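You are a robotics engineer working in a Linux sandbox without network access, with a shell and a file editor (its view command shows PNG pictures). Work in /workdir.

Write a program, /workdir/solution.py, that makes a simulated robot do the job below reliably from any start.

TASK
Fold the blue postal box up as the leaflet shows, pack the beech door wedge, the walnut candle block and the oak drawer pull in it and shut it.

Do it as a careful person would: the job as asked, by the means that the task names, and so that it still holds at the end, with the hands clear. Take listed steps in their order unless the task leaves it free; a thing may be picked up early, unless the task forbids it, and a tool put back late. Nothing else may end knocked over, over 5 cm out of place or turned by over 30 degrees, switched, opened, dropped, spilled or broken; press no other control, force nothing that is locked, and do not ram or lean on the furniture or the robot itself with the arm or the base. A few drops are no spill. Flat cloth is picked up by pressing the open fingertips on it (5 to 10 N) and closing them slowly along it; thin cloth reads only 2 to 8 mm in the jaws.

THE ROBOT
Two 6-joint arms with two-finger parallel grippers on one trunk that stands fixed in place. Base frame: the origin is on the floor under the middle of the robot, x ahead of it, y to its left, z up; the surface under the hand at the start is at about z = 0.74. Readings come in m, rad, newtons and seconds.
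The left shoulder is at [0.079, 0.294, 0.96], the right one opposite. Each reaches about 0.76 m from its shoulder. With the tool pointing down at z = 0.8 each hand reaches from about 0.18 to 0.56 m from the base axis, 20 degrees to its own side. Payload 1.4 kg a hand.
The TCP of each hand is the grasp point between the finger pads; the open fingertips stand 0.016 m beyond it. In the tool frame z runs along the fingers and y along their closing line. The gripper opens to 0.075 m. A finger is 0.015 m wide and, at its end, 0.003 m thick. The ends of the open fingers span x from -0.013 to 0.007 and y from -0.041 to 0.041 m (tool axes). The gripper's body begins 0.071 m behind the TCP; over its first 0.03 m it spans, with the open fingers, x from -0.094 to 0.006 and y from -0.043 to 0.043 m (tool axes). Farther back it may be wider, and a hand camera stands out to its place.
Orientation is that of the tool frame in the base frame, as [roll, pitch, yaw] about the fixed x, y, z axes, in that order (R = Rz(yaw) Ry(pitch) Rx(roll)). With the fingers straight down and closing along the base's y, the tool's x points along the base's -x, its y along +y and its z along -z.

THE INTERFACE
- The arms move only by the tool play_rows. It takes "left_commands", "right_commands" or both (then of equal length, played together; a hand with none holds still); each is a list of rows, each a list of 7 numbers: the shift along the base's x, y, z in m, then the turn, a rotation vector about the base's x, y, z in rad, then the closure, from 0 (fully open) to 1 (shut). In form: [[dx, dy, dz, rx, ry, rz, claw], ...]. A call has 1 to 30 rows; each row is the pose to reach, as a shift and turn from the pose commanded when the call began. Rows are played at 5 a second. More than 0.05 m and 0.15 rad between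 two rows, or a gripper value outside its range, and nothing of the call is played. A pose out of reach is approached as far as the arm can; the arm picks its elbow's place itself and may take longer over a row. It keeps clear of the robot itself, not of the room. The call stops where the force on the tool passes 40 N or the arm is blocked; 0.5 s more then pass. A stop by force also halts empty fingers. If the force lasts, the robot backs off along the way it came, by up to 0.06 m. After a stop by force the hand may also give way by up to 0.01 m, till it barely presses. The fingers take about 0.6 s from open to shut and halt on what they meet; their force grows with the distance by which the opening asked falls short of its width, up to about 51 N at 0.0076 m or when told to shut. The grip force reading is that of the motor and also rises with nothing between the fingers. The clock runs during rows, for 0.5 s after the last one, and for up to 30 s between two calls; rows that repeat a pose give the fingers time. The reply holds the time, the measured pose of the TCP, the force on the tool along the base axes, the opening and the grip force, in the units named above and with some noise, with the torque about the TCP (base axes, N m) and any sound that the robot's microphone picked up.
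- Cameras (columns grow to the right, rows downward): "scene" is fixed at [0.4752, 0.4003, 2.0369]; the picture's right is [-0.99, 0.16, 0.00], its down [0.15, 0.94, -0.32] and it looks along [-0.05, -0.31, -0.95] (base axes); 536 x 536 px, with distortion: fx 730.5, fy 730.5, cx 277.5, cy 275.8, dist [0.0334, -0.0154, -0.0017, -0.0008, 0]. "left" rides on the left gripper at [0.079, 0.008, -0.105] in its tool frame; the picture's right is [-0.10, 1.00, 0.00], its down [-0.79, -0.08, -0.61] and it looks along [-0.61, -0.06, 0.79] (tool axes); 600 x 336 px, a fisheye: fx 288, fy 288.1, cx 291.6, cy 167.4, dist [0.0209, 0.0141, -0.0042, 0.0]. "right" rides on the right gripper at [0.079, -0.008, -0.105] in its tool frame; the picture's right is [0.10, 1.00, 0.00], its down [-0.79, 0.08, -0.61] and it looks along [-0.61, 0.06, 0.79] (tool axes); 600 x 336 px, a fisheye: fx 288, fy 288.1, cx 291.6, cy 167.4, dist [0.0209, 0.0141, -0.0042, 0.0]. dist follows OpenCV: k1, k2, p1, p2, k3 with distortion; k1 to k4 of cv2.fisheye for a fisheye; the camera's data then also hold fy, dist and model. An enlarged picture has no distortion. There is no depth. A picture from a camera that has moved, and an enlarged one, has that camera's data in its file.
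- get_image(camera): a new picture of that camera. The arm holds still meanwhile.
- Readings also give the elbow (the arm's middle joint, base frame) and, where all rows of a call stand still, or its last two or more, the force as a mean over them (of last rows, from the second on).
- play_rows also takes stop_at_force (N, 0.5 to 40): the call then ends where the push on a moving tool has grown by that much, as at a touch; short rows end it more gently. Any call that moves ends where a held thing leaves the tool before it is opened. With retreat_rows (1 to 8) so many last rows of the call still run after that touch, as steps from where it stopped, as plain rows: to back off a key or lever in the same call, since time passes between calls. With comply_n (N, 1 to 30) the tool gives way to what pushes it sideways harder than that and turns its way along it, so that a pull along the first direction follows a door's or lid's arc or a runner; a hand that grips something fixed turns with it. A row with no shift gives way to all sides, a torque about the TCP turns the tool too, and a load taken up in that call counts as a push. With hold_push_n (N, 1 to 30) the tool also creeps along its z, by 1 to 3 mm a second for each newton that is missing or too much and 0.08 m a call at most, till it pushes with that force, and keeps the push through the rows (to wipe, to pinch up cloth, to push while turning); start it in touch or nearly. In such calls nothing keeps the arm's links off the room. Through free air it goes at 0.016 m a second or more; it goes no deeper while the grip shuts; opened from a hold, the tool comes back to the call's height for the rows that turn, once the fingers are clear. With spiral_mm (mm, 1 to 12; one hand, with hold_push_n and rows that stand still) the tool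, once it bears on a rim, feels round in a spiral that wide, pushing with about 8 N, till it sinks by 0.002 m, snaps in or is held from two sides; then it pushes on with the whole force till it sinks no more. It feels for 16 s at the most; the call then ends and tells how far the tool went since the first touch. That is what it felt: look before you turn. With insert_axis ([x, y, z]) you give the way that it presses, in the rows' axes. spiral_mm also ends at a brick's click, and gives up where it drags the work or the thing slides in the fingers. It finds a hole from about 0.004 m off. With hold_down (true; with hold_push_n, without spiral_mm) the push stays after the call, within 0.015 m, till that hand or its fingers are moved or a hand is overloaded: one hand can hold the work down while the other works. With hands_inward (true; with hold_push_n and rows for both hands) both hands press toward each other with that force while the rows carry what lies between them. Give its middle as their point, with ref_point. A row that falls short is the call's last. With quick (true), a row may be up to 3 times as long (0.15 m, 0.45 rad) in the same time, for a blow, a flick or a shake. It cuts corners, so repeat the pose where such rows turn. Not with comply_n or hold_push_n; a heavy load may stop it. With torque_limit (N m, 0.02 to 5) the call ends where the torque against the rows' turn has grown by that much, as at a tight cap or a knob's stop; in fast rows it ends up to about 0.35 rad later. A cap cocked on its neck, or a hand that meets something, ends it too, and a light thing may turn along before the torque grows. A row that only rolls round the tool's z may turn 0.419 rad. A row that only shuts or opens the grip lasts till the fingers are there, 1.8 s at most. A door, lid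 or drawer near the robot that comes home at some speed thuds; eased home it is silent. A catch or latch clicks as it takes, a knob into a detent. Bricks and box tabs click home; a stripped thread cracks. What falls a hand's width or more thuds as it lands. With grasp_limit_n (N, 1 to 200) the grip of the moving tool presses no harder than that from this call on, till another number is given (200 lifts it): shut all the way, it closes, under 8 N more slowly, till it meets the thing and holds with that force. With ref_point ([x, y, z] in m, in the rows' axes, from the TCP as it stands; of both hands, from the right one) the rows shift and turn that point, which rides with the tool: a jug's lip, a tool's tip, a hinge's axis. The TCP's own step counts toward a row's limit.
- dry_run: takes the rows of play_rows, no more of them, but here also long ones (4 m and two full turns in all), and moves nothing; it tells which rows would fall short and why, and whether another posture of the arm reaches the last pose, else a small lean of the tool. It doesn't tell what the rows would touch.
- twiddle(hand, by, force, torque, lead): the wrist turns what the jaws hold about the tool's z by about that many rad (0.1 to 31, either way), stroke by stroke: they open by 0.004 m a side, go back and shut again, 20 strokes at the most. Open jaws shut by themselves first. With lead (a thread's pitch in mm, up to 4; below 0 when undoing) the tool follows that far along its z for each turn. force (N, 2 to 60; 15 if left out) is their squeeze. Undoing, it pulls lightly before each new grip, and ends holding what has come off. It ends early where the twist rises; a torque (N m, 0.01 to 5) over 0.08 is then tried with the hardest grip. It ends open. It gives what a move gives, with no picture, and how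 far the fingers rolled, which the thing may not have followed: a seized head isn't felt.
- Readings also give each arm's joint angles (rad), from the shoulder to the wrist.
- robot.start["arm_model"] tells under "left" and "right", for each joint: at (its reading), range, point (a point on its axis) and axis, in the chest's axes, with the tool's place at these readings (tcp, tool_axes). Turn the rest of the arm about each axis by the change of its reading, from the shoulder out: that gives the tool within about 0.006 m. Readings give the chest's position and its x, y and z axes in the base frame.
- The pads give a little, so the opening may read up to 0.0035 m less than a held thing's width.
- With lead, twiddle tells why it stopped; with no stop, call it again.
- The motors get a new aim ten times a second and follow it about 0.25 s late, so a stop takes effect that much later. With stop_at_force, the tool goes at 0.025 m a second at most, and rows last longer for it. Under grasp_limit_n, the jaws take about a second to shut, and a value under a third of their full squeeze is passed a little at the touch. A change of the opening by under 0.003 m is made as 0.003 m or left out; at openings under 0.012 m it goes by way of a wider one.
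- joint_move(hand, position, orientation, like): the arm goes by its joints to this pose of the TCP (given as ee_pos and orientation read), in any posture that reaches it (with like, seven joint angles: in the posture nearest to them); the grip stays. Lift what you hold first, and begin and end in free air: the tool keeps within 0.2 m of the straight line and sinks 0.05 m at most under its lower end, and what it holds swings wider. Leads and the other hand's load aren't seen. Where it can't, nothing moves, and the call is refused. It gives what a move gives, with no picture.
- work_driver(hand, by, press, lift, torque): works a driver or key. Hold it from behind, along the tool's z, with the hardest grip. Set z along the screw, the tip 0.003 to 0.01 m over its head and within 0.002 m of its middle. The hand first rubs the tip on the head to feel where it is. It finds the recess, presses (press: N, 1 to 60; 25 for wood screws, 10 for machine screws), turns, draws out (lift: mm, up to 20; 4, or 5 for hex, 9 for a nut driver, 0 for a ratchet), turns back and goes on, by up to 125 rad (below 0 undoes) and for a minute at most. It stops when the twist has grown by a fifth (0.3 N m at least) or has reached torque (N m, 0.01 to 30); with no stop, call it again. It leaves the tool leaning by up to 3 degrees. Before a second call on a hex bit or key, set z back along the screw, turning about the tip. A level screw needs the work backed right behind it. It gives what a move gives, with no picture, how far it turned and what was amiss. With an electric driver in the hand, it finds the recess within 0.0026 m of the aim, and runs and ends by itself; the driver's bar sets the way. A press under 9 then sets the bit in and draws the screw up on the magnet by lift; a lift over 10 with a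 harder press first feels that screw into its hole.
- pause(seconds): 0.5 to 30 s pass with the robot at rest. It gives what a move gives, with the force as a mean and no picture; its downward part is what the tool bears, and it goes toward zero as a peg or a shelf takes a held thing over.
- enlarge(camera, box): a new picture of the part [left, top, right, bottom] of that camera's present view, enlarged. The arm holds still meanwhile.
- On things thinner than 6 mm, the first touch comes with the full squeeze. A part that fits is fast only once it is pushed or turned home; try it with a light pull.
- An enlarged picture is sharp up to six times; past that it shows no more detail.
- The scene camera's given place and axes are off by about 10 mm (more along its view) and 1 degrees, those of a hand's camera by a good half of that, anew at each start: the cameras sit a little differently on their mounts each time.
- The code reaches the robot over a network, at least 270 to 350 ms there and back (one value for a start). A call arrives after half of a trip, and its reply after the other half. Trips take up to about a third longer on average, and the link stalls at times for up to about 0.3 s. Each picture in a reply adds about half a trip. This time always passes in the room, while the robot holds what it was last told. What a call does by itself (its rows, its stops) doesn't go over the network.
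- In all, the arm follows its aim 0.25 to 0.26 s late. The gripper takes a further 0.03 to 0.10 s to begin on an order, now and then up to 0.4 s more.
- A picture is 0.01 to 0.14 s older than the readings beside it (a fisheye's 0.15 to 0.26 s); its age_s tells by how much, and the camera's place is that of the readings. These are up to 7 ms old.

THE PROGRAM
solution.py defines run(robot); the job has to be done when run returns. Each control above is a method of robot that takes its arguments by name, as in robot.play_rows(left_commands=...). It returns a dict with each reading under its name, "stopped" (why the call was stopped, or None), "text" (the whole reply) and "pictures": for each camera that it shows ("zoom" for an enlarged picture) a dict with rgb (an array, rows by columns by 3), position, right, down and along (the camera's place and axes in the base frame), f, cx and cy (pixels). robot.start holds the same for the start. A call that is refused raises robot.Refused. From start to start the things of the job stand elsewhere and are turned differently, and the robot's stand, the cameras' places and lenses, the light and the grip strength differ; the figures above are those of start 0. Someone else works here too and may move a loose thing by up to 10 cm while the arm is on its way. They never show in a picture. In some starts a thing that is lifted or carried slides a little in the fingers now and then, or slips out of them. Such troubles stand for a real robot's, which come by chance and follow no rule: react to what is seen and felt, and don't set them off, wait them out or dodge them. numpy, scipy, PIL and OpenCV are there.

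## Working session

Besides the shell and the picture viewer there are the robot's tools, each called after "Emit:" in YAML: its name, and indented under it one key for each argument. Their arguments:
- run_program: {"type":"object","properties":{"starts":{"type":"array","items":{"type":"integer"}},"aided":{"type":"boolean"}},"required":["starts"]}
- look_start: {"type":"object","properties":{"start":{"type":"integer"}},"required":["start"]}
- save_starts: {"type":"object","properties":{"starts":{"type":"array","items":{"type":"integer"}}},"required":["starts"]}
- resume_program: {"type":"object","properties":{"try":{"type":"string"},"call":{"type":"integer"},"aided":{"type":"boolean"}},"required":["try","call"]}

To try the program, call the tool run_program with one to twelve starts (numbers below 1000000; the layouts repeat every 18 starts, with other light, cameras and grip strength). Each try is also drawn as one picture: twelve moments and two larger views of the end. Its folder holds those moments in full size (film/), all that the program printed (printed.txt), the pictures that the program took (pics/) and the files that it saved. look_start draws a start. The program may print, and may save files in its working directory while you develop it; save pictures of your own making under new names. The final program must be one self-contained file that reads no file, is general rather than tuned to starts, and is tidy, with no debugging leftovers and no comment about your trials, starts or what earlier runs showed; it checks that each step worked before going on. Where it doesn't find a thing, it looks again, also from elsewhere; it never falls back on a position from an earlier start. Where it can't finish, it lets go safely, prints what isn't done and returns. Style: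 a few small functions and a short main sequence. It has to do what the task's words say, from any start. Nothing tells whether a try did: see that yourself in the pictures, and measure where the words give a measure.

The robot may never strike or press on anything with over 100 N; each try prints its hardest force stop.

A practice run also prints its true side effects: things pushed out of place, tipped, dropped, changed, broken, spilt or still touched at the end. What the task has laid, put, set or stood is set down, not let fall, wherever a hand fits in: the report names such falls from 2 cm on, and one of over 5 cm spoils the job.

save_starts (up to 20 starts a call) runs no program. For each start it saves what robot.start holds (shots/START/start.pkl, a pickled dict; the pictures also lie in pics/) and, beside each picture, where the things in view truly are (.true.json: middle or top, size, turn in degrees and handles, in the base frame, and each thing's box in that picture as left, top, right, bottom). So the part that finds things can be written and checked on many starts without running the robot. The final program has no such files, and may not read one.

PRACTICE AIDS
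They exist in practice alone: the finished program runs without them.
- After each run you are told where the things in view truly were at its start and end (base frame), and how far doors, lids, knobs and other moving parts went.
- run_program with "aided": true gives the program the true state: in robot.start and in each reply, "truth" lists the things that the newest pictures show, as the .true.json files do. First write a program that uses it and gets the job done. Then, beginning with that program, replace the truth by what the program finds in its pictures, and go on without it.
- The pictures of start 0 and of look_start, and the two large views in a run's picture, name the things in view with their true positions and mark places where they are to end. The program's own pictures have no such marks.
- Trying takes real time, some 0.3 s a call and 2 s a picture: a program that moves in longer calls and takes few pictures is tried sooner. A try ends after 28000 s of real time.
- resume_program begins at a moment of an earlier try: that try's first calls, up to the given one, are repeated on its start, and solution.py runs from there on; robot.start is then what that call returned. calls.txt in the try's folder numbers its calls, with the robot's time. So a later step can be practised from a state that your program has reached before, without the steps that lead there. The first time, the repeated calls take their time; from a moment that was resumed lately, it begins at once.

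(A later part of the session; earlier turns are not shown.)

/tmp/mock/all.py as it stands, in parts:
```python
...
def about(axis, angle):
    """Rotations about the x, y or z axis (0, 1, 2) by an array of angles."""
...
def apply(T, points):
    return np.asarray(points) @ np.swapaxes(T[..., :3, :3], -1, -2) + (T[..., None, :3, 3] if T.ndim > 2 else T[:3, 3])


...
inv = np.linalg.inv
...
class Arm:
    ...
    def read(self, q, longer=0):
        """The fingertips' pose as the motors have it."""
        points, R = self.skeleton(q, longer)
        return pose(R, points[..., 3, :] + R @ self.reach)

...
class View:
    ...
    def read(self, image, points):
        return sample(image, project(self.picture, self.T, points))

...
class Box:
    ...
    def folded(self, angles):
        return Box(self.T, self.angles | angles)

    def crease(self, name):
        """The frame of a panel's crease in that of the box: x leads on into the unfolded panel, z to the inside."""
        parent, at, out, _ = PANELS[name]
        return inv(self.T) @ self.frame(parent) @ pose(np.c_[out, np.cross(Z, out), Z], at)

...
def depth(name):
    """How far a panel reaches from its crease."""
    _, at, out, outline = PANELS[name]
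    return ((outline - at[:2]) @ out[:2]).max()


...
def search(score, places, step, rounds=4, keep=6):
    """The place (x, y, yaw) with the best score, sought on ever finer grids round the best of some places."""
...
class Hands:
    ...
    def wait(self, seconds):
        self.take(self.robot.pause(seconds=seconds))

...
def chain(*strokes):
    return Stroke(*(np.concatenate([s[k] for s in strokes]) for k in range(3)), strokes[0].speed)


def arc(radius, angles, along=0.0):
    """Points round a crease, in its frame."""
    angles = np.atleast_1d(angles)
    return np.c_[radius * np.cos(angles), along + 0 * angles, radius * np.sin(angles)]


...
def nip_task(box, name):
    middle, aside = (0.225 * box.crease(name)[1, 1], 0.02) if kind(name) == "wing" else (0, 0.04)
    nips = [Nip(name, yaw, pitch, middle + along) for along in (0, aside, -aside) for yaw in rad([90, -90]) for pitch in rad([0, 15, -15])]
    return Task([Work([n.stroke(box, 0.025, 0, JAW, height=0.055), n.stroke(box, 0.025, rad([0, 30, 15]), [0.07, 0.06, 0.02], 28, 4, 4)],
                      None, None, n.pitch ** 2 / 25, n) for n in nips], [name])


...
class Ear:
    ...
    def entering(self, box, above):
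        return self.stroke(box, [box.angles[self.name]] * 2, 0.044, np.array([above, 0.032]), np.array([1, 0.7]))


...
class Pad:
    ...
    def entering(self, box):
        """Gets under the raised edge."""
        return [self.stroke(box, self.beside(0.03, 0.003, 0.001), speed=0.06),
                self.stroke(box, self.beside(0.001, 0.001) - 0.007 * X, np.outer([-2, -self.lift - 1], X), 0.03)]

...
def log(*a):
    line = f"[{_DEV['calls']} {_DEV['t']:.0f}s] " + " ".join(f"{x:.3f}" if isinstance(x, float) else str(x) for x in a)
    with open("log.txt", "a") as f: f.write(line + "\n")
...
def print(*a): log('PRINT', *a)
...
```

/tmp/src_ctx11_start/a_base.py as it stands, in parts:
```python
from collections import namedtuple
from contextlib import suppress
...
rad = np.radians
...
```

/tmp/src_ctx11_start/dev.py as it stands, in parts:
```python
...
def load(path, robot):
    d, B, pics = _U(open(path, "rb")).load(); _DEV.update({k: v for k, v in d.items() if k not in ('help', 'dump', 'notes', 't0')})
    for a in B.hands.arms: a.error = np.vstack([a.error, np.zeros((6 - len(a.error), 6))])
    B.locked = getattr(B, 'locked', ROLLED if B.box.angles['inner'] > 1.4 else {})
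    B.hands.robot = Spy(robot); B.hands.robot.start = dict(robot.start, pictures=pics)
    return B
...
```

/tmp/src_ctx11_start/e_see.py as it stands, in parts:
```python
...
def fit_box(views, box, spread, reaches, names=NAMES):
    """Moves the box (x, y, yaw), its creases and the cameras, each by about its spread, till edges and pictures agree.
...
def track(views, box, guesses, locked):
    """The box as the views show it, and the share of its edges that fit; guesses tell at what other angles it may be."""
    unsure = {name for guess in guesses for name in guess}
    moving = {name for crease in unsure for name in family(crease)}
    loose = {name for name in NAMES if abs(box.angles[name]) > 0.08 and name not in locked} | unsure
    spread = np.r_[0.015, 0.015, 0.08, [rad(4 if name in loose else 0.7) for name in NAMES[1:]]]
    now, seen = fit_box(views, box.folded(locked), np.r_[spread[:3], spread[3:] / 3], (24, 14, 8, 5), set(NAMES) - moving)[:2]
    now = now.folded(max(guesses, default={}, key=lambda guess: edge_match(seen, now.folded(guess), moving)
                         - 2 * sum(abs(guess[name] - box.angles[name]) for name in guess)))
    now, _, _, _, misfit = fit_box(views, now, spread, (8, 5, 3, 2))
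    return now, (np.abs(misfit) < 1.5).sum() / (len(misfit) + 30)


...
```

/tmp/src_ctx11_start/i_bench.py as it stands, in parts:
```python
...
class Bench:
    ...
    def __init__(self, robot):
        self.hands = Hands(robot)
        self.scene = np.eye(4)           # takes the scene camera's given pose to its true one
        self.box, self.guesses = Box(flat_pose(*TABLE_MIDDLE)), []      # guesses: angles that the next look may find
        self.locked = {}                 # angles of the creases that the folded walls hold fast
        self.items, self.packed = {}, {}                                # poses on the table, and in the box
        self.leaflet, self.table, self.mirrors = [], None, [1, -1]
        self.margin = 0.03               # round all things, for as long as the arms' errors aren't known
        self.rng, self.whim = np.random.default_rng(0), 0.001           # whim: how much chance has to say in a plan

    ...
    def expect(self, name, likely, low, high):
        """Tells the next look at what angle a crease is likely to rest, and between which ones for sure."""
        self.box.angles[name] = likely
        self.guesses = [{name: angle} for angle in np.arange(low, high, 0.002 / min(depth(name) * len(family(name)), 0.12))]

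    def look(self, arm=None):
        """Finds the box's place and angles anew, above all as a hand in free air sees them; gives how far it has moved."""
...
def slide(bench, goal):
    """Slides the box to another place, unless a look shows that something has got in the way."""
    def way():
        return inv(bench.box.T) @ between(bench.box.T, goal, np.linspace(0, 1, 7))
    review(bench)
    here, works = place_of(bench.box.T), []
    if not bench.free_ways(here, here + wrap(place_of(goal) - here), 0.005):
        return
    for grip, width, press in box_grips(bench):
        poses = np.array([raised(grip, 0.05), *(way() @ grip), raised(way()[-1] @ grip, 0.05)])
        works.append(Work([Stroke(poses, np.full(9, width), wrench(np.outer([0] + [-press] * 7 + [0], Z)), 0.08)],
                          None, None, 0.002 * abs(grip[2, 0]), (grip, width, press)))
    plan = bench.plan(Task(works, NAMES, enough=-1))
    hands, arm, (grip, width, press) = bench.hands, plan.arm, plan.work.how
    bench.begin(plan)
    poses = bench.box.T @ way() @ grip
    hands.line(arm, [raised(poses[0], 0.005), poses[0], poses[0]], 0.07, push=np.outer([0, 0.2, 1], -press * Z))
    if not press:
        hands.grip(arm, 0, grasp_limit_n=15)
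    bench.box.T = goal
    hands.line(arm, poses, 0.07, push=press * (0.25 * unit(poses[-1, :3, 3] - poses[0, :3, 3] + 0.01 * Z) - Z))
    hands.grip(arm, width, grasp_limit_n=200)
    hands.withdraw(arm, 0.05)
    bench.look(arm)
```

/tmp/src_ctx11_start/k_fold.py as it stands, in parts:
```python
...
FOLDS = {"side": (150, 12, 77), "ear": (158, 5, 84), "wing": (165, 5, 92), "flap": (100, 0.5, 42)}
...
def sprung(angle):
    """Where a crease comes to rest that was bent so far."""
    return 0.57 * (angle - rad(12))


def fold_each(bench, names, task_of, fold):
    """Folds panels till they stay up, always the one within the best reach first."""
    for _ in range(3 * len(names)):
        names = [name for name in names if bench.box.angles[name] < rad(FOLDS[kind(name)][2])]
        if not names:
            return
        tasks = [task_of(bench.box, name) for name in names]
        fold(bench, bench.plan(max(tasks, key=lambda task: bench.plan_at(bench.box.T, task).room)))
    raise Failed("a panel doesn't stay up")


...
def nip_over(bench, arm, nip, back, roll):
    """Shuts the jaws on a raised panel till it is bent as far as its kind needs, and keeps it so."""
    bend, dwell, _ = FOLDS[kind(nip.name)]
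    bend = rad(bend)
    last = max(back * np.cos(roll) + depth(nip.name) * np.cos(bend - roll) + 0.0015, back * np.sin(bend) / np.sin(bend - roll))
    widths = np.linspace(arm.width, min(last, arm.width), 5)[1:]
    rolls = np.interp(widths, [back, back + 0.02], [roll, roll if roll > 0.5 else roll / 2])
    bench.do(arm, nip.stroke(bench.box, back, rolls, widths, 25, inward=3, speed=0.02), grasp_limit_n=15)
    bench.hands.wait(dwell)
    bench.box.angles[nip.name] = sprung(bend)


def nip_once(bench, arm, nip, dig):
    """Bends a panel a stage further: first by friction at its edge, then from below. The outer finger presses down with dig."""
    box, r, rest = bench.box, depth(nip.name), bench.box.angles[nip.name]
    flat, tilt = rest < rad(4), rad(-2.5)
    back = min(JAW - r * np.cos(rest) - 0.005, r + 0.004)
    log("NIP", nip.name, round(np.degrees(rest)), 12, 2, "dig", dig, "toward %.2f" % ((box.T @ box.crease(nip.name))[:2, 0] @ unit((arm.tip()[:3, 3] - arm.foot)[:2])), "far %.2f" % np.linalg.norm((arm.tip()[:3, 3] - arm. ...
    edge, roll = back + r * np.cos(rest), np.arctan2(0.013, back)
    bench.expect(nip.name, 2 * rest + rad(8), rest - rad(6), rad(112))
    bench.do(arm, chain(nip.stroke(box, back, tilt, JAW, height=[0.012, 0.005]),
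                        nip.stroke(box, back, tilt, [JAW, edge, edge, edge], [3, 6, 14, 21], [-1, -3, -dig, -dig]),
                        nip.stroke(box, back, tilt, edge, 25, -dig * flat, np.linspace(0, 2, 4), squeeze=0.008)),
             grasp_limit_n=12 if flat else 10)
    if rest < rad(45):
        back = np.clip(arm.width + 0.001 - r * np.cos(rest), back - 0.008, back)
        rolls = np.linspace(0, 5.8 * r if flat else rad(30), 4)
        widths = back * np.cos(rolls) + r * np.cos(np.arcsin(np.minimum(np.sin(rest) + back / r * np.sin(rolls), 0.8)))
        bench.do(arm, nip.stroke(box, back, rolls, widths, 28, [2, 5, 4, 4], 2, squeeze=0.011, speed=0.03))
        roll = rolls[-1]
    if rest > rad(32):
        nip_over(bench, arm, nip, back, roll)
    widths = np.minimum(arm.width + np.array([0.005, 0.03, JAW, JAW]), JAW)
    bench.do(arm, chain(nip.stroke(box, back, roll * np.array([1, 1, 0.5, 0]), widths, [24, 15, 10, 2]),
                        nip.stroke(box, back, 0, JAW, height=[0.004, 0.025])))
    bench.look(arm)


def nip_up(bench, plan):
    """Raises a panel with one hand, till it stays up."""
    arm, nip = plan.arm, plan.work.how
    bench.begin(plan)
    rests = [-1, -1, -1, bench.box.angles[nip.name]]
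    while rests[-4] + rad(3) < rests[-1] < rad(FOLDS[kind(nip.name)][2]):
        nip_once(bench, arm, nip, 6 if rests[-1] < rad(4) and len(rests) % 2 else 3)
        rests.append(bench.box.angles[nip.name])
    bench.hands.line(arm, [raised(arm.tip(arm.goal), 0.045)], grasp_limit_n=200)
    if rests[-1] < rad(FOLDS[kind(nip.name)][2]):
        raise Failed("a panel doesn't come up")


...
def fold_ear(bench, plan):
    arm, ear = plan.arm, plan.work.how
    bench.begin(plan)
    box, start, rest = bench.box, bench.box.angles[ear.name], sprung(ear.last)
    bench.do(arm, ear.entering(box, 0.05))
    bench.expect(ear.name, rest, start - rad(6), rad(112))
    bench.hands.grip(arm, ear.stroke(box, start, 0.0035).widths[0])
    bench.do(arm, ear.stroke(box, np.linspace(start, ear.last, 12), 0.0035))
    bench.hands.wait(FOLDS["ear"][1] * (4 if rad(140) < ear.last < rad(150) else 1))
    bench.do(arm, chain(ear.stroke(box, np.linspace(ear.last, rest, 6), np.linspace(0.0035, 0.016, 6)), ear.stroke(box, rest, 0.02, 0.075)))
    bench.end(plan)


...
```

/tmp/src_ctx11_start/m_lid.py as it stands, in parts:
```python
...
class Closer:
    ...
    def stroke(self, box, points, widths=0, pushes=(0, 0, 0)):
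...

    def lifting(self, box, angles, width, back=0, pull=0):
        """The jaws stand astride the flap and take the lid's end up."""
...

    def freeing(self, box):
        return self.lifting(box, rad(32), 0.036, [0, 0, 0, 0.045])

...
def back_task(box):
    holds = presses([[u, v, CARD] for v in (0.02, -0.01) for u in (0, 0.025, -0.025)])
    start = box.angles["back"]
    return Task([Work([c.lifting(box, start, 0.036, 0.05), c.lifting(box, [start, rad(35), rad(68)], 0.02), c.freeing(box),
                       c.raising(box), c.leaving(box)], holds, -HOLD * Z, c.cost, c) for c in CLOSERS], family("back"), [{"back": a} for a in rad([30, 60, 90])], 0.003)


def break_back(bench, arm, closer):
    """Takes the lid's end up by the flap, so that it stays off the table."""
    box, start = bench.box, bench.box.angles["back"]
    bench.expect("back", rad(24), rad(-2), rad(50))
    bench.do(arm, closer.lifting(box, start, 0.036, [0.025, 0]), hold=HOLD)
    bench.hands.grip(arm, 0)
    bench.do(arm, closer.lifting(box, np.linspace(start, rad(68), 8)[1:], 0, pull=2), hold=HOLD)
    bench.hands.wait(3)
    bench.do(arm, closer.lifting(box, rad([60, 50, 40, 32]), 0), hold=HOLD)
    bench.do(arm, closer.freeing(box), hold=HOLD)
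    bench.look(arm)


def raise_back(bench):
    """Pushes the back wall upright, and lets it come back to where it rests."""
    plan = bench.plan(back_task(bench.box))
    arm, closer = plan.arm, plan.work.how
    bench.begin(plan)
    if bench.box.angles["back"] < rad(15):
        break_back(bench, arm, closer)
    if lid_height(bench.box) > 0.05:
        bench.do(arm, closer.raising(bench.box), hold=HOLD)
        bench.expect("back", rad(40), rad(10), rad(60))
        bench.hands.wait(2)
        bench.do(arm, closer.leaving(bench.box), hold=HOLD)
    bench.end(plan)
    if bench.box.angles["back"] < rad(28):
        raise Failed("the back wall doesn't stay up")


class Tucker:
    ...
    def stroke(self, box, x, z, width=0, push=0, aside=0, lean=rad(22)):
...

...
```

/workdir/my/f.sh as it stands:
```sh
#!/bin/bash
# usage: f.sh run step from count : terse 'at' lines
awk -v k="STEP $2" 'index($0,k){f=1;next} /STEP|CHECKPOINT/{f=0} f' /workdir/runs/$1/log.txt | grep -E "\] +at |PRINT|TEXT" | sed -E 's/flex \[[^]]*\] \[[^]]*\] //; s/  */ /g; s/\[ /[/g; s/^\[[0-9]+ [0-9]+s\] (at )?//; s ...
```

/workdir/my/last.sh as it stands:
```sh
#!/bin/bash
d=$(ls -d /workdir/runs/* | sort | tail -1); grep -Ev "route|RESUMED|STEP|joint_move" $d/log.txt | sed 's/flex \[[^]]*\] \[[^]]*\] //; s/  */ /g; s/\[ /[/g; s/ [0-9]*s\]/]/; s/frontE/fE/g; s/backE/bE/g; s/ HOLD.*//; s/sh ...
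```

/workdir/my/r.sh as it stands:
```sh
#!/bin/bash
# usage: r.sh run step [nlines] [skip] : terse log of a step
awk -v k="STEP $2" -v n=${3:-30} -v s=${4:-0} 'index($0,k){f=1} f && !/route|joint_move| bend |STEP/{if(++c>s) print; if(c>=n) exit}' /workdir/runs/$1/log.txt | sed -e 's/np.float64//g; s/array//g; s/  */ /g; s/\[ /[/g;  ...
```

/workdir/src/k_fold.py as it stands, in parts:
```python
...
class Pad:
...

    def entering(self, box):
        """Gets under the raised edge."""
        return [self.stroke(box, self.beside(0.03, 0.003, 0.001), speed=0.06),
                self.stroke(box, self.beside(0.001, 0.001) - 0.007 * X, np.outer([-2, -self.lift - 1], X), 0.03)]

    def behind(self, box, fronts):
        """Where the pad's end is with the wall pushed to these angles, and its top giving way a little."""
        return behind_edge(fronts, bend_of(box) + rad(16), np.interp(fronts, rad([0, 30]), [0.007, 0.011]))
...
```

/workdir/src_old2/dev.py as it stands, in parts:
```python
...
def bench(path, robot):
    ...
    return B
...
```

```bash
cd /workdir; cat > my/nips2.py <<'E'
import re,glob,sys
rows=[]
for f in sorted(glob.glob('runs/%s_start*/log.txt'%sys.argv[1])):
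    L=open(f).read().split('\n'); tru={}
    cur=None
    for l in L:
        m=re.search(r'NIP (\S+) (-?\d+) .*dig (\d)',l)
        if m:
            cur=dict(run=f.split('/')[1][9:],name=m[1],est=int(m[2]),dig=m[3],before=tru.get(m[1],0),w=[],pk=[]); rows.append(cur)
        for n,v in re.findall(r'(side[+-]|wing[+-]|flap)=(-?\d+)',l): tru[n]=int(v)
        if cur and (x:=re.search(r'\] +at .* w(\d+)',l)): cur['w'].append(int(x[1])); cur['pk'].append(tru.get(cur['name'],0))
        if cur and re.search(r'\] (look|LOOK)',l):
            cur['after']=tru.get(cur['name'],0); e=re.search(re.escape(cur['name'])+r':([+-]\d+)',l); cur['err']=int(e[1]) if e else 0; cur=None
for kind in ('side','wing','flap'):
    for lo,hi in ((-99,4),(4,18),(18,33),(33,99)):
        r=[x for x in rows if x['name'][:4]==kind and lo<=x['est']<hi and 'after' in x]
        print(kind,lo,hi,len(r))
        print('   ','; '.join(f"{x['est']}/{x['before']} w{x['w'][0]}-{x['w'][0]-x['w'][1]} ^{max(x['pk'])}>{x['after']}{'(%+d)'%x['err'] if x['err'] else ''}" for x in sorted(r,key=lambda x:(x['w'][0]-x['w'][1]))))
E
python3 my/nips2.py 068 | cut -c1-1150
```

```text
side -99 4 43
    1/0 w66-2 ^26>7; 0/0 w67-2 ^26>7; 0/0 w70-2 ^26>7; 0/0 w64-2 ^24>6; 0/0 w67-2 ^27>7; 0/0 w69-2 ^27>8; 0/0 w68-2 ^26>7; 1/0 w65-2 ^26>7; 1/0 w68-2 ^26>7; 0/0 w65-2 ^26>7; 0/0 w69-2 ^26>7; 2/1 w63-2 ^25>7; 0/0 w70-3 ^28>8; 0/0 w67-3 ^26>7; 0/0 w67-3 ^25>7; -2/0 w65-3 ^25>7(-12); -5/7 w66-3 ^32>11(-16); 0/1 w66-3 ^26>7; 0/0 w67-3 ^26>7; 0/0 w68-3 ^27>8; 2/2 w68-3 ^27>7; 0/0 w68-3 ^26>7; 0/0 w68-3 ^25>6; -3/16 w64-5 ^41>17(-21); -4/13 w65-6 ^38>14(-18); -3/14 w66-6 ^40>16(-19); -4/17 w63-8 ^41>18(-24); -5/21 w65-8 ^47>22(-27); -5/22 w64-8 ^47>22(-27); -5/11 w67-9 ^34>13(-17); -6/18 w64-9 ^41>19(-24); -5/19 w65-9 ^43>20(-24);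 -4/23 w64-9 ^48>23(-27); -4/20 w66-10 ^44>21(-26); -4/22 w64-10 ^47>23(-27); -4/23 w64-10 ^47>24(-27); 0/0 w68-10 ^4>4; 3/4 w66-10 ^25>6; 0/0 w66-10 ^4>4; 0/0 w64-11 ^1>1; 0/0 w66-12 ^1>1; 0/0 w68-12 ^2>2; 0/0 w70-12 ^0>0
side 4 18 26
    5/6 w63-5 ^46>19; 8/7 w65-5 ^50>21; 7/7 w63-5 ^49>20; 6/6 w68-6 ^51>21; 7/7 w64-9 ^47>20; 7/7 w67-10 ^48>20; 7/7 w65-10 ^46>19; 7/7 w66-11 ^45>19; 5/7 w67-12 ^45>20; 4/7 w68-12 ^44>18; 8/7 w67-12 ^47>19; 7/7 w67-12 ^46>19; 5/5 w66-12 ^7>7; 6/7 w67-13 ^48>21; 6/7 w69-13 ^46>19; 7/7 w68-13 ^45>18; 8/8 w68-13 ^49>20; 7/7 w68-13 ^48>20; 7/6 w67-13 ^45>18; 7/7 w66-14 ^40>15; 8/7 w70-14 ^46>19; 7/8 w70-15 ^43>19; 15/15 w66-15 ^50>21; 8/8 w69-15 ^49>22; 8/7 w69-15 ^44>18; 5/4 w68-16 ^5>5
side 18 33 50
    22/21 w64-12 ^63>30; 18/19 w64-13 ^59>27; 20/20 w62-13 ^56>25; 20/20 w63-14 ^59>27; 18/18 w64-14 ^57>25; 19/20 w64-15 ^58>26; 18/19 w70-15 ^63>29; 20/20 w65-16 ^58>27; 20/19 w68-16 ^60>28; 19/19 w64-16 ^58>27; 25/25 w63-16 ^63>31; 20/21 w67-17 ^63>30; 20/19 w69-17 ^59>27; 26/27 w64-17 ^69>33; 19/18 w66-17 ^53>23; 20/20 w68-17 ^63>29; 19/18 w67-17 ^58>26; 19/19 w70-18 ^56>27; 21/21 w68-18 ^64>30; 19/19 w67-18 ^56>26; 18/18 w69-18 ^57>26; 21/20 w67-18 ^61>28; 28/28 w65-18 ^74>36; 20/19 w67-18 ^59>28; 24/23 w66-18 ^62>28; 27/27 w66-19 ^80>38; 27/27 w67-19 ^73>35; 20/21 w69-19 ^60>27; 32/32 w61-19 ^95>47; 22/22 w67-19 ^65>31; 26/26 w67-19 ^74>36; 29/28 w62-19 ^68>33; 27/27 w67-20 ^69>33; 25/25 w68-20 ^69>33; 24/26 w68-20 ^73>35; 28/28 w67-20 ^78>37; 27/27 w67-20 ^80>39; 32/33 w62-21 ^124>73; 27/27 w68-21 ^69>32; 27/26 w69-21 ^69>32; 29/29 w67-21 ^89>44; 27/26 w68-21 ^71>34; 31/31 w64-21 ^85>42; 28/28 w70-22 ^81>39; 31/30 w64-22 ^89>44; 29/29 w68-22 ^82>40; 30/30 w65-23 ^91>47; 27/27 w70-23 ^74>36; 29/30 w68-23 ^89>44; 32/31 w68-25 ^88>43
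side 33 99 23
    44/44 w63-19 ^138>84; 44/43 w61-19 ^138>83; 44/44 w62-19 ^137>84(+3); 45/44 w63-20 ^136>83; 37/36 w62-22 ^136>82; 73/73 w64-22 ^135>81; 37/37 w61-22 ^138>84; 40/39 w63-22 ^137>83; 34/33 w63-22 ^136>81; 41/42 w61-22 ^135>81; 38/38 w62-23 ^136>82; 34/35 w63-23 ^136>83; 36/36 w64-23 ^136>82; 39/39 w63-23 ^136>82; 40/40 w64-23 ^136>83; 33/32 w66-24 ^123>80; 36/36 w64-24 ^136>82; 34/33 w67-25 ^136>81; 35/35 w66-25 ^134>81; 33/33 w65-25 ^135>82; 35/34 w64-26 ^130>78; 47/47 w63-38 ^134>81; 47/47 w63-39 ^131>78
wing -99 4 46
    1/1 w66-2 ^27>8(-12); 0/0 w65-2 ^26>7; 1/1 w67-2 ^26>7; 0/0 w70-2 ^27>8(-12); 1/1 w68-2 ^26>7; 0/1 w65-2 ^27>8; 1/1 w67-2 ^27>8; 0/0 w63-2 ^24>6; -1/0 w69-3 ^27>8; -3/8 w66-3 ^35>12(-15); -4/8 w66-3 ^36>13(-19); -6/13 w64-3 ^39>16(-28); -1/0 w68-3 ^27>8; 0/0 w67-3 ^25>6; 1/1 w68-3 ^26>8; 0/0 w67-3 ^26>8; -3/12 w65-4 ^39>14(-17); -2/14 w64-4 ^40>16; 2/5 w68-4 ^26>7(-3); 2/6 w67-4 ^33>12(-3); -14/16 w65-5 ^43>18(-33); 1/0 w68-5 ^27>9; 0/1 w67-5 ^27>8; -23/24 w66-6 ^47>25(-47); -30/28 w65-6 ^47>27(-54); 1/0 w68-6 ^25>6; -26/22 w64-7 ^49>23(-46); -23/23 w65-7 ^50>24(-46); -28/25 w66-7 ^48>25(-49); -24/25 w65-7 ^50>25(-46); -21/25 w63-7 ^54>28(-57); -26/27 w64-7 ^51>27(-54); -13/21 w65-8 ^49>22(-41); -22/25 w64-8 ^51>25(-48); -27/27 w64-8 ^49>27(-53); -15/18 w67-9 ^47>21(-34); -28/25 w64-9 ^42>25(-54); -27/27 w67-9 ^44>27(-53); 0/0 w61-9 ^6>6; 1/1 w65-10 ^2>2; 1/1 w67-10 ^1>1; 0/2 w68-11 ^6>6(-4); 0/0 w63-11 ^0>0; 0/0 w63-12 ^0>0; 1/6 w67-12 ^6>6(-5); 1/0 w68-13 ^5>5(-3)
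wing 4 18 18
    6/6 w64-7 ^51>21; 7/8 w66-9 ^60>27; 7/7 w64-10 ^50>21; 7/6 w68-11 ^56>25; 9/8 w67-12 ^57>26; 6/7 w66-13 ^53>23; 15/16 w66-14 ^69>32; 7/7 w70-15 ^55>24; 8/8 w68-15 ^58>26; 6/6 w63-15 ^53>24; 4/7 w68-16 ^54>24; 6/6 w68-16 ^52>23; 7/8 w68-16 ^57>26; 7/8 w68-17 ^51>24; 7/8 w68-17 ^52>24; 7/8 w68-17 ^51>24; 9/12 w68-18 ^60>28; 10/9 w68-18 ^56>26
wing 18 33 18
    22/21 w64-16 ^72>35; 24/24 w62-18 ^72>34; 21/21 w65-20 ^71>36; 32/32 w64-23 ^96>48; 24/23 w66-23 ^71>36; 23/24 w68-23 ^76>37; 26/26 w65-23 ^91>45; 23/23 w67-23 ^72>35; 24/24 w67-23 ^72>36; 27/25 w67-24 ^89>44; 23/24 w67-24 ^87>42; 25/24 w68-25 ^87>43; 25/24 w68-26 ^87>43; 26/26 w67-26 ^95>47; 27/28 w66-26 ^96>48; 26/26 w69-26 ^89>44; 27/27 w68-27 ^95>48; 25/26 w67-27 ^92>46
wing 33 99 39
    90/89 w40-16 ^154>92; 86/94 w42-16 ^154>95(-9); 89/94 w42-16 ^155>94(-3); 88/88 w42-16 ^148>92; 91/91 w42-18 ^158>94; 91/96 w44-18 ^158>97(-11); 91/94 w43-18 ^156>94(-3); 90/90 w41-18 ^157>93; 44/43 w62-19 ^163>96(-10); 84/92 w44-19 ^158>94(-8); 45/45 w63-19 ^161>94(-14); 91/90 w43-19 ^158>94; 42/42 w62-19 ^160>94; 86/96 w44-20 ^160>96(-9); 88/96 w45-20 ^159>96(-3); 86/95 w45-20 ^160>96(-4); 91/94 w43-20 ^161>96(-6); 90/89 w44-20 ^158>94; 43/43 w63-21 ^159>94(-6); 91/91 w47-21 ^159>97(-6); 44/44 w64-21 ^161>96; 35/35 w62-21 ^149>87(-6); 92/92 w45-22 ^161>96; 36/36 w68-22 ^156>92(-8); 37/37 w62-22 ^156>91; 91/97 w46-22 ^162>97; 35/35 w62-22 ^151>89; 36/36 w62-22 ^153>90; 80/94 w47-23 ^160>95; 81/87 w47-23 ^152>90(-11); 35/36 w63-24 ^152>89; 79/90 w48-24 ^149>90; 34/34 w63-25 ^150>88; 47/47 w63-36 ^146>93; 48/48 w63-37 ^145>93; 45/44 w62-39 ^154>95; 48/48 w63-40 ^150>91; 47/48 w62-40 ^158>95; 46/46 w62-41 ^155>93(+6)
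flap -99 4 9
    -1/0 w68-2 ^26>8; -1/0 w67-2 ^26>7; 0/1 w67-2 ^28>8; 0/0 w69-2 ^27>7; -1/0 w68-3 ^27>8; 0/0 w68-3 ^28>8; 1/1 w66-3 ^28>8; 1/0 w67-3 ^26>8; -1/0 w68-4 ^28>8
flap 4 18 9
    8/8 w68-11 ^64>29; 8/8 w66-11 ^59>27; 7/8 w68-14 ^59>27; 7/7 w67-14 ^54>24; 7/8 w69-16 ^58>27; 7/8 w67-16 ^52>23; 7/7 w67-16 ^54>24; 9/8 w64-17 ^50>23; 8/8 w68-17 ^52>23
flap 18 33 9
    24/23 w67-23 ^84>42; 30/29 w64-23 ^95>47; 23/23 w68-23 ^85>42; 23/24 w67-23 ^89>44; 24/23 w65-24 ^86>42; 27/27 w68-25 ^94>47; 25/24 w67-25 ^95>47; 27/27 w65-26 ^98>49; 27/27 w66-27 ^99>49
flap 33 99 2
    42/42 w63-19 ^106>59; 42/41 w69-21 ^98>55
```

```bash
cd /workdir; python3 - <<'E'
import re
def sub(f,a,b,n=1):
    s=open('src/'+f).read(); assert s.count(a)>=1,(f,a); open('src/'+f,'w').write(s.replace(a,b))
sub('a_base.py','from collections import namedtuple','from collections import Counter, namedtuple')
sub('e_see.py','''    now, _, _, _, misfit = fit_box(views, now, spread, (8, 5, 3, 2))
    return now, (''','''    now, _, _, _, misfit = fit_box(views, now, spread, (8, 5, 3, 2))
    return now.folded({name: max(angle, 0) for name, angle in now.angles.items()}), (''')
sub('i_bench.py','np.arange(low, high, 0.002','np.arange(max(low, 0), high, 0.002')
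sub('i_bench.py','''        self.items, self.packed = {}, {} ''','''        self.bends = Counter()           # how often each panel was bent all the way
        self.items, self.packed = {}, {} ''')
sub('k_fold.py','''def fold_each(''','''def stays_up(bench, name):
    """Whether a panel rests steeply enough; a little less will do each time that it has been bent again."""
    return bench.box.angles[name] > rad(FOLDS[kind(name)][2] - 3 * max(bench.bends[name] - 1, 0))


def fold_each(''')
sub('k_fold.py','if bench.box.angles[name] < rad(FOLDS[kind(name)][2])]','if not stays_up(bench, name)]')
sub('k_fold.py','''    bench.box.angles[nip.name] = sprung(bend)
''','''    bench.box.angles[nip.name] = sprung(bend)
    bench.bends[nip.name] += 1
''')
sub('k_fold.py','''    edge, roll = back + r * np.cos(rest), np.arctan2(0.013, back)
    bench.expect(nip.name, 2 * rest + rad(8), rest - rad(6), rad(112))
''','''    edge, roll, least = back + r * np.cos(rest), np.arctan2(0.013, back), rest - rad(6)
    bench.expect(nip.name, 2 * rest + rad(8), least, rad(112))
''')
sub('k_fold.py','''        roll = rolls[-1]
''','''        roll = rolls[-1]
        if flat and arm.width > widths[-1] - 0.0065:        # the edge didn't slip, which is easier felt than seen
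            least = rad(6)
''')
sub('k_fold.py','''    bench.look(arm)


def nip_up''','''    bench.look(arm)
    bench.box.angles[nip.name] = max(bench.box.angles[nip.name], least)


def nip_up''')
sub('k_fold.py','while rests[-4] + rad(3) < rests[-1] < rad(FOLDS[kind(nip.name)][2]):','while rests[-1] > rests[-4] + rad(3) and not stays_up(bench, nip.name):')
sub('k_fold.py','''    if rests[-1] < rad(FOLDS[kind(nip.name)][2]):
        raise''','''    if not stays_up(bench, nip.name):
        raise''')
sub('k_fold.py','''    bench.hands.wait(FOLDS["ear"][1] * (4 if rad(140) < ear.last < rad(150) else 1))
''','''    bench.hands.wait(FOLDS["ear"][1] * (4 if rad(140) < ear.last < rad(150) else 1))
    bench.bends[ear.name] += ear.last > rad(140)
''')
sub('dev.py',"    B.locked = getattr(","    B.bends = getattr(B, 'bends', Counter())\n    B.locked = getattr(")
E
my/r.sh 068_start9 6 45 0 150
```

```text
[410] plan ['back'] 0.005 right p[30. 320. 60.] cam 0 lean 31 to 90
[414] look 0.72 0.1s moved 3 err 0.3 3.6 0.1 | 
[416] at [32 307 18] off [2 12 2] F [1 5 4] w36 flap=16
[418] at [31 154 212] off [1 -1 3] F [0 2 -3] w0 box=(335, -151, -173)
[420] at [32 259 127] off [2 0 0] F [5 -3 0] w0 flap=31 box=(335, -152, -173)
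[421] at [31 269 172] off [1 2 0] F [-1 0 -3] w36 
[423] look 0.59 0.3s moved 4 err 1.2 0.2 -0.1 | 
[426] look 0.63 0.1s moved 2 err 1.6 1.6 0.0 | 
[426] PRINT the back wall doesn't stay up
[431] look 0.82 0.0s moved 2 err 0.4 0.0 0.1 | lid=-1
[431] plan ['back'] 0.004 right p[30. 321. 59.] cam 0 lean 31 to 90
[435] look 0.71 0.1s moved 2 err 0.5 2.3 0.0 | 
[437] at [32 293 19] off [2 -2 4] F [0 1 5] w36 lid=0 flap=17
[439] at [30 154 212] off [0 -1 4] F [1 2 -4] w0 flap=31?
[441] at [31 259 127] off [1 1 -1] F [6 -5 -1] w0 
[442] at [30 269 171] off [0 1 0] F [0 -1 -4] w36 
[444] look 0.58 0.3s moved 2 err 0.5 0.6 -0.1 | 
[447] look 0.64 0.1s moved 1 err 1.4 1.5 -0.0 flap:-3 | 
[447] PRINT the back wall doesn't stay up
[452] look 0.81 0.0s moved 2 err 0.3 0.1 0.1 | 
[452] plan ['back'] -0.003 right p[30. 321. 58.] cam 0 lean 31 to 90
[452] SLIDE from [0.331 -0.154 -173.706] to [0.38 -0.06 -173.706]
[454] item err beech [-0. 0. -0.] [(0.754, 0)]
[454] refit beech [0. 0. 0.] [0.78]
[455] item err walnut [-0. -1. 89.] [(0.754, 0)]
[455] refit walnut [-0.75 0.75 -1.492] [0.91]
[456] item err oak [-0. 1. -180.] [(0.754, 0)]
[456] refit oak [0. 0. 0.] [0.89]
[456] plan ['floor'] 0.017 right p[-87. -40. 84.] cam 90 lean 25 to 90
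[459] look 0.45 0.1s moved 4 err 4.4 -4.2 -0.1 | 
[466] look 0.50 0.1s moved 7 err 0.3 -0.0 -0.1 | box=(382, -64, -173)
[466] slid [2.265 6.475 0.293]
[466] plan ['back'] 0.013 right p[-12. 320. 56.] cam -8 lean 34 to 63
[469] look 0.78 0.1s moved 4 err 1.0 4.2 -0.1 | 
[471] at [-23 296 16] off [2 2 1] F [0 2 5] w36 flap=7 box=(382, -65, -173)
[473] at [-29 151 212] off [-3 -4 4] F [7 3 -4] w0 flap=24?
[475] at [-24 260 126] off [1 1 -1] F [-1 -1 3] w0 box=(382, -66, -173)
[476] at [-14 268 168] off [0 1 -1] F [1 -1 -4] w36 
[478] look 0.68 0.3s moved 1 err 0.9 2.3 -0.1 | 
[481] look 0.79 0.1s moved 1 err 1.7 2.1 -0.1 | box=(383, -66, -173)
[481] PRINT the back wall doesn't stay up
[485] look 0.83 0.0s moved 2 err 0.4 0.3 0.0 | 
[485] plan ['back'] 0.011 right p[0. 321. 60.] cam 0 lean 31 to 90
[488] look 0.78 0.1s moved 2 err 2.1 1.6 0.0 | 
[490] at [2 294 20] off [2 -1 4] F [1 2 4] w36 flap=18 box=(384, -67, -173)
```

```bash
cd /workdir; grep CHECKPOINT runs/068_start9/log.txt | tail -2 | cut -c1-250; grep -A12 'NIP flap 2' runs/068_start9/log.txt | cut -c1-170 | sed 's/flex \[[^]]*\] \[[^]]*\] //' | head -14; for s in 0 3 5 6 7 16 12 2; do echo -n "$s: "; grep 'CHECKPOINT 5' runs/068_start$s/log.txt | grep -o 'flap=[0-9]*' | tr '\n' ' '; my/r.sh 068_start$s 6 5 2 150 | tr '\n' ' ' | sed 's/box=([^)]*)//g'; echo; done
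```

```text
[302 655s] CHECKPOINT 4 call 302 real 1063 front=90 rim=83.0 inner=96.1 side+=89 backE+=89 frontE+=90 side-=89 backE-=89 frontE-=90 box=(422, -151, -170.0, 0)
[410 918s] CHECKPOINT 5 call 410 real 1500 front=90? rim=83.0 inner=96.1? flap=39 side+=89 wing+=94 backE+=88 frontE+=90? side-=89 wing-=94 backE-=89 frontE-=90 box=(335, -152, -173.0, 0)
[364 811s] NIP flap 23 12 2 dig 3 toward 0.51 far 0.38 pitch 0
[365 817s]   at [ 42 290  -5] off [ 2  0 -6] F [-2  5 18] w67 flap=25 box=(416, -150, -173.0, 0)
[366 820s]   at [ 42 276   7] off [  2  -4 -10] F [-1  4 22] w44 flap=89
[367 824s]   at [ 40 295  27] off [0 1 0] F [ 1 -1 -4] w74 flap=44
[369 824s] look share 0.78 0.2s moved 1 err 0.3 1.4 0.0  | 
[370 827s] plan ['wing-'] -0.008 right p[-95. 245.  59.] cam -90 lean 15 to 90
[370 827s] SLIDE from [   0.412   -0.154 -173.859] to [   0.34    -0.15  -173.859]
[370 827s] route 0 1.085 0.000
[372 832s]    item err beech [-0.  0. -0.] [(0.754, 0)]
[372 832s] refit beech [ 0.     0.    -1.492] [0.77]
[373 832s]    item err walnut [ 1. -1. 90.] [(0.754, 0)]
[373 832s] refit walnut [ 0.75 -0.75  0.  ] [0.91]
[374 832s]    item err oak [  -0.    1. -180.] [(0.754, 0)]
0: flap=46 [411] at [-24 293 15] off [2 -1 -2] F [6 1 3] w36  [413] at [-25 152 208] off [0 -3 0] F [7 9 -6] w2 back=60 lid=11 flap=28  [415] at [-26 258 125] off [-1 0 -2] F [-7 -2 1] w2 back=30 lid=2 flap=47  
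3: flap=47 [367] item err beech [2. 3. 0.] [(0.754, 0)] [367] refit beech [0. 0. 0.] [0.71] [368] item err walnut [2. 2. 179.] [(0.754, 0)] 
5: flap=49 [361] item err beech [-0. 0. -0.] [(0.754, 0)] [361] refit beech [0. 0. 0.] [0.74] [362] item err walnut [1. -1. 89.] [(0.754, 0)] 
6: flap=42 [416] item err beech [-1. 0. -1.] [(0.754, 0)] [416] refit beech [0. 0. 0.] [0.69] [417] item err walnut [0. 1. 180.] [(0.754, 0)] 
7: flap=58 [392] at [-25 295 15] off [1 0 -1] F [0 1 3] w36  [394] at [-26 154 208] off [-1 -1 0] F [6 6 -4] w2 back=60 lid=11 flap=30  [396] at [-25 256 128] off [0 -2 2] F [-1 -2 4] w2 lid=1 flap=45 
16: flap=49 [464] at [-25 295 16] off [1 1 0] F [-1 1 3] w36 rim=82.0 [466] at [-27 153 209] off [-2 -1 1] F [8 7 -6] w2 back=58 lid=12 flap=30  [468] at [-26 257 126] off [-1 -1 -1] F [-1 -2 4] w2 back=59? lid=1 flap=47 bE-=86  
12: flap=55 [414] at [-25 296 17] off [1 1 -1] F [0 2 3] w36  [416] at [-26 158 208] off [0 3 0] F [6 7 -4] w2 back=57 lid=11 flap=32  [418] at [-25 258 125] off [0 0 -1] F [1 -1 4] w2 back=58? lid=1 flap=47 
2: flap=47 [386] item err beech [0. -2. -0.] [(0.754, 0)] [386] refit beech [0. 0. 0.] [0.75] [387] item err walnut [1. -2. -1.] [(0.754, 0)] 
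```

```bash
cd /workdir; cat > /tmp/sub.py <<'E'
def sub(f,a,b):
    s=open('/workdir/src/'+f).read(); assert s.count(a)==1,(f,s.count(a),a); open('/workdir/src/'+f,'w').write(s.replace(a,b))
E
cp /tmp/sub.py my/sub.py; PYTHONPATH=my python3 - <<'E'
from sub import sub
sub('m_lid.py','''    def freeing(self, box):''','''    def entering(self, box):
        """Comes down over the flap's edge, and goes on along the flap."""
        R = about(1, -0.6 * box.angles["back"]) @ self.R
        edge = apply(inv(box.crease("back")) @ box.crease("flap"), arc(depth("flap"), box.angles["flap"], self.along))
        return chain(stroke(box.crease("back"), R, edge - np.outer([0.028, 0], R[:, 2]), 0.036), self.lifting(box, box.angles["back"], 0.036))

    def freeing(self, box):''')
sub('m_lid.py','[c.lifting(box, start, 0.036, 0.05), c.lifting(box, [start, rad(35), rad(68)], 0.02)','[c.entering(box), c.lifting(box, rad([35, 68]), 0.02)')
sub('m_lid.py','''    start = box.angles["back"]
    return Task''','''    return Task''')
sub('m_lid.py','closer.lifting(box, start, 0.036, [0.025, 0])','closer.entering(box)')
sub('m_lid.py','''    plan = bench.plan(back_task(bench.box))
''','''    if bench.box.angles["back"] < rad(15) and bench.box.angles["flap"] < rad(30):
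        nip_up(bench, bench.plan(nip_task(bench.box, "flap")))
    plan = bench.plan(back_task(bench.box))
''')
E
grep 'CHECKPOINT 3' runs/068_start10/log.txt | cut -c1-200;  my/r.sh 068_start10 4 4 0 150; my/f.sh 068_start10 4 1 95 100
```

```text
[245 566s] CHECKPOINT 3 call 245 real 847 front=30 rim=18 inner=1 side+=78 backE+=91 frontE+=91 side-=83 backE-=84 frontE-=90 box=(383, -87, 152.0, 0)
[245] plan ['front'] 0.017 left p[0. -206. 96.] cam 0 lean 15 to 0
[248] look 0.70 0.1s moved 1 err -0.9 0.1 -0.0 | 
[250] at [0 -93 95] off [0 3 1] F [12 -5 0] w45 front=83 rim=28 inner=5
[250] BEND 90 23 place [-11. 92.] offset [0. 0.]
[-93 95] o[3 1] F[-5 0] w45 f=83 rim=28 i=5
[-72 82] o[10 -3] F[-5 4] w51 f=92 rim=38 i=12 s+=79 fE+=98 fE-=104
[-68 70] o[7 2] F[0 8] w51 rim=34 i=36 s-=82 fE-=102
[-71 61] o[6 -2] F[3 8] w51 f=86 rim=41 i=50 s+=80 fE+=90 fE-=90
[-73 55] o[6 1] F[3 7] w51 rim=40 i=58 s+=81 fE+=89
[-73 49] o[5 1] F[3 9] w51 rim=37 i=72 s+=82
[-74 41] o[4 -1] F[2 7] w51 f=88 rim=38 i=83 s+=83 s-=83
TEXT ['stopped in row 3 (left hand): the held thing left the tool; the commanded pose is now the mea
[-70 39] o[5 13] F[0 2] w31 rim=36 i=95 s+=84 s-=84 fE-=89
[-71 34] o[6 16] F[3 13] w27 f=89 rim=36.1 i=103.3 s+=85 s-=85
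[-70 26] o[7 14] F[4 10] w28 rim=39.8 i=107.2 fE+=90 fE-=90
[-67 20] o[2 7] F[-4 3] w31 rim=38.3 i=110.7 s+=86 s-=86
[-79 22] o[-1 1] F[2 -8] w8 f=91 rim=57.5 i=121.8 s+=88 s-=88
[-77 17] o[1 7] F[2 12] w9 f=90 rim=59.8 i=119.7
[-80 93] o[2 -1] F[0 -5] w70 f=52 rim=33 i=70 s+=78 fE+=88 fE-=88
PRINT
[-57 55] o[6 4] F[-2 4] w46 f=91 rim=28 i=63 s+=80 fE+=102 s-=82 fE-=93
[-63 47] o[5 4] F[2 8] f=88 rim=25 i=71 fE+=96 fE-=90
[-65 45] o[3 8] F[0 11] w46 f=86 rim=20 i=82 fE+=93
[-75 23] o[-7 -10] F[0 3] w43 f=88 rim=41.9 i=101.6 s+=85 fE+=89 s-=85 fE-=89
[-68 18] o[1 3] F[-5 5] w29 f=89 rim=45.0 i=108.3 s+=86 fE+=90 s-=86 fE-=90
[-79 20] o[-1 -2] F[1 -8] w8 f=90 rim=58.0 i=121.4 s+=88 s-=88
[-76 15] o[2 3] F[1 12] w8 rim=58.7 i=120.7
[-78 94] o[3 -1] F[0 -4] w70 f=52 rim=33 i=71 s+=78 fE+=88 fE-=88
PRINT
[-57 54] o[6 5] F[-1 3] w46 f=90 rim=28 i=63 s+=79 fE+=99 fE-=92
[-63 46] o[4 4] F[3 7] f=86 rim=24 i=72 fE+=94 fE-=90
[-66 44] o[2 9] F[1 10] w46 f=83 rim=20 i=82 s+=80 fE+=89
[-72 24] o[-4 -6] F[0 3] w43 f=87 rim=37.7 i=98.3 s+=86 s-=86 fE-=89
[-74 21] o[-3 -3] F[-2 2] w30 f=89 rim=45.1 i=108.3 s+=87 fE+=90 s-=87 fE-=90
[-67 18] o[2 5] F[-1 4] w30 rim=45.7 i=106.7
[-78 19] o[0 -2] F[2 -8] w8 f=91 rim=57.3 i=122.0 s+=88 s-=88
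[-76 14] o[2 4] F[1 11] w9 f=90 rim=59.8 i=119.6
[-78 94] o[4 1] F[0 -4] w70 f=52 rim=33 i=72 s+=78 fE+=88 fE-=88
PRINT
[-55 54] o[7 5] F[-2 4] w47 f=91 rim=28 i=63 s+=80 fE+=101 s-=82 fE-=93
[-63 45] o[4 4] F[2 8] f=86 rim=24 i=72 s+=79 fE+=95 fE-=90
[-65 42] o[3 8] F[-1 10] w46 f=85 rim=19 i=83 s+=80 fE+=92
[-74 22] o[-6 -9] F[0 3] w43 f=88 rim=39.8 i=101.0 s+=86 fE+=89 s-=86 fE-=89
[-68 15] o[1 2] F[-4 3] w28 f=89 rim=46.6 i=107.7 fE+=90 fE-=90
[-78 19] o[0 -2] F[2 -8] w8 f=90 rim=58.1 i=121.3 s+=88 s-=88
[-77 14] o[1 4] F[2 12] w8 rim=58.8 i=120.6
[-78 93] o[4 0] F[0 -4] w70 f=52 rim=33 i=72 s+=78 fE+=88 fE-=88
PRINT
[-56 54] o[7 4] F[-2 3] w46 f=90 rim=28 i=63 s+=80 fE+=100 fE-=92
[-62 46] o[4 4] F[2 9] w46 rim=26 i=70 fE+=99 fE-=91
[-63 43] o[5 7] F[-1 10] w44 f=91 rim=22 i=79 s+=81 fE-=93
TEXT ['stopped in row 2 (left hand): the held thing left the tool; the commanded pose is now the mea
[-72 33] o[-3 1] F[1 1] w40 f=87 rim=35.2 i=95.3 s+=85 fE+=89 s-=85 fE-=89
[-71 27] o[1 5] F[-2 6] w27 f=89 rim=43.3 i=105.6 s+=86 fE+=90 s-=86 fE-=90
[-66 22] o[3 7] F[-1 6] w30 rim=44.7 i=106.3
[-77 23] o[1 0] F[3 -8] w8 f=91 rim=57.5 i=121.8 s+=88 s-=88
[-75 18] o[3 6] F[2 12] w9 f=90 rim=60.1 i=119.4
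[-79 92] o[3 -2] F[1 -4] w70 f=52 rim=34 i=72 s+=78 fE+=88 fE-=88
PRINT
```

```bash
cd /workdir; for s in 0 3 6 9; do echo "== $s $(grep 'CHECKPOINT 3' runs/068_start$s/log.txt | sed 's/.*real [0-9]* //; s/box=.*//; s/backE.=[0-9]* //g')"; my/f.sh 068_start$s 4 1 34 76 | sed -E 's/ fE.=[0-9]+//g; s/ o\[[^]]*\]//' | tr '\n' '|'; echo; done
```

```text
== 0 front=31 rim=8 inner=1 side+=81 frontE+=90 side-=81 frontE-=92 
[-102 96] F[-7 0] w45 f=83 rim=14 i=6|[-76 85] F[-7 2] w51 f=93 rim=27 i=13|[-65 66] F[1 6] w51 f=92 rim=56|[-67 62] F[3 7] w52 f=90 rim=63 i=14 s+=82 s-=82|[-69 58] F[3 8] w52 f=88 rim=68 s+=83 s-=83|[-68 54] F[3 9] w52 rim=74 s+=85 s-=85|[-70 45] F[2 8] w52 f=85 rim=88 s+=90 s-=90|[-70 42] F[3 10] w52 rim=92 s+=92 s-=92|[-69 41] F[4 15] w35 f=86 rim=88 i=22 s-=91|[-70 41] F[3 19] w34 rim=87 i=25 s-=92|[-77 11] F[6 7] w33 f=89 rim=97 i=62 s+=90 s-=90|[-68 11] F[-5 1] w30 rim=96 i=57|[-78 16] F[2 -8] w9 f=90 rim=69.6 i=110.5 s+=88 s-=88|[-79 9] F[0 10] w9 rim=75.1 i=105.1 s+=89 s-=89|[-81 92] F[1 -4] w70 rim=76.3 i=102.6 s-=88?|TEXT ['heard: click, click']|[-72 70] F[0 -3] w3 rim=80.9 i=98.2 s-=89|
== 3 front=30 rim=17 inner=1 side+=84 frontE+=92 side-=82 frontE-=91 
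[-97 93] F[-7 0] w45 f=82 rim=27 i=6|[-75 79] F[-8 3] w51 f=91 rim=42 i=11|[-70 67] F[-5 5] w51 rim=56 i=16 s-=83|[-74 59] F[2 6] w51 f=87 rim=72 s+=85 s-=85|[-75 53] F[3 6] w51 f=84 rim=83 s+=88 s-=88|[-75 47] F[3 8] w51 rim=92 s+=90 s-=90|[-77 42] F[0 8] w51 rim=88 i=29|[-73 30] F[0 7] w31 f=88 rim=97 i=42|[-71 22] F[-6 7] w29 f=89 i=50|[-80 25] F[-1 -7] w9 f=90 rim=72.7 i=107.4 s+=88 s-=88|[-79 22] F[-1 14] w9 rim=76.6 i=103.7 s+=89 s-=89|TEXT ['heard: click, click']|[-87 95] F[-2 -2] w70 rim=80.6 i=98.5|
== 6 front=32 rim=15 inner=1 side+=84 frontE+=89 side-=80 frontE-=92 
[-100 97] F[-4 1] w45 f=79 rim=24 i=6|[-76 84] F[-5 3] f=92 rim=33 i=10|[-68 71] F[-2 8] rim=43 i=22 s+=83|[-69 65] F[3 9] f=91 rim=46 i=28 s-=81|[-71 58] F[3 7] f=87 rim=59 i=31 s-=83|[-71 53] F[2 8] f=86 rim=63 i=35 s+=84 s-=84|[-72 45] F[3 7] f=85 rim=69 i=44 s+=86 s-=86|[-74 31] F[2 7] w35 f=88 rim=86 i=53 s+=89 s-=89|[-68 17] F[-5 5] w29 rim=90 i=62|[-76 21] F[4 -8] w8 f=90 rim=67.0 i=112.9|[-76 16] F[2 13] w9 rim=70.7 i=109.4|[-82 93] F[-1 -4] w70 f=52 rim=50 i=63 s-=84|PRINT|[-58 52] F[-2 4] w46 f=91 rim=44 i=58|[-68 38] F[2 7] w46 f=84 rim=42 i=70 s+=85|[-70 30] F[-1 2] w39 f=86 rim=49 i=83 s+=86|[-73 25] F[-2 2] w30 f=88 rim=64 i=88 s+=87|[-69 15] F[-1 4] w30 rim=68 s+=88 s-=88|[-77 21] F[2 -7] w8 f=90 rim=68.4 i=111.7 wing-=1|[-76 13] F[2 12] w9 rim=70.6 i=109.5|TEXT ["left hand out of reach, approached as far as the arm can: row 1 (row |[-79 93] F[0 -4] w70 rim=71.8 i=107.0 wing-=0|TEXT ['heard: click, click']|[-76 70] F[0 -4] w3 rim=80.4 i=98.7|
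== 9 front=29 rim=21 inner=1 side+=81 frontE+=86 side-=84 frontE-=91 
[-88 95] F[-12 0] w45 f=84 rim=32 i=5|[-73 78] F[-12 3] f=92 rim=46 i=10|[-70 70] F[-8 6] rim=48 i=22 s-=83|[-72 69] F[10 4] w51 f=91 rim=49 i=24|[-72 67] F[11 5] w51 rim=50 s+=82 s-=84|[-72 61] F[9 4] w51 f=89 rim=60 s+=83|[-72 59] F[10 4] w51 rim=61 i=27 s+=84|[-73 54] F[10 4] w51 f=87 rim=68 i=28 s+=85 s-=85|[-77 35] F[2 5] w51 f=88 rim=94 i=34 s+=89 s-=89|[-73 34] F[-6 6] w28 rim=96 i=38 s+=90 s-=90|TEXT ['stopped in row 3 (left hand): the held thing left the tool; the comma|[-71 33] F[1 2] w28 rim=97 i=43|[-69 29] F[-11 6] w29 f=89 i=44|[-74 39] F[5 -3] w10 f=90 rim=70.5 i=104.3 s+=88 s-=88|[-77 28] F[-6 14] w11 rim=69.4 i=106.3|[-82 93] F[0 -4] w70 f=52 rim=54 i=60 s+=85|PRINT|[-58 54] F[4 -1] w46 f=91 rim=49 i=56|[-67 39] F[3 6] w46 f=83 rim=42 i=71 s-=85|[-77 23] F[-5 1] w41 f=88 rim=64 i=87 s+=88 s-=88|[-67 19] F[-11 1] w29 rim=71 i=83|[-76 22] F[6 -8] w8 f=90 rim=68.5 i=111.5|[-77 16] F[2 11] w9 rim=72.8 i=107.3|[-84 95] F[-3 -4] w70 rim=77.3 i=101.7 s+=89 s-=89?|TEXT ['heard: click, click']|[-73 69] F[-1 -4] w3 rim=83.0 i=96.1|
```

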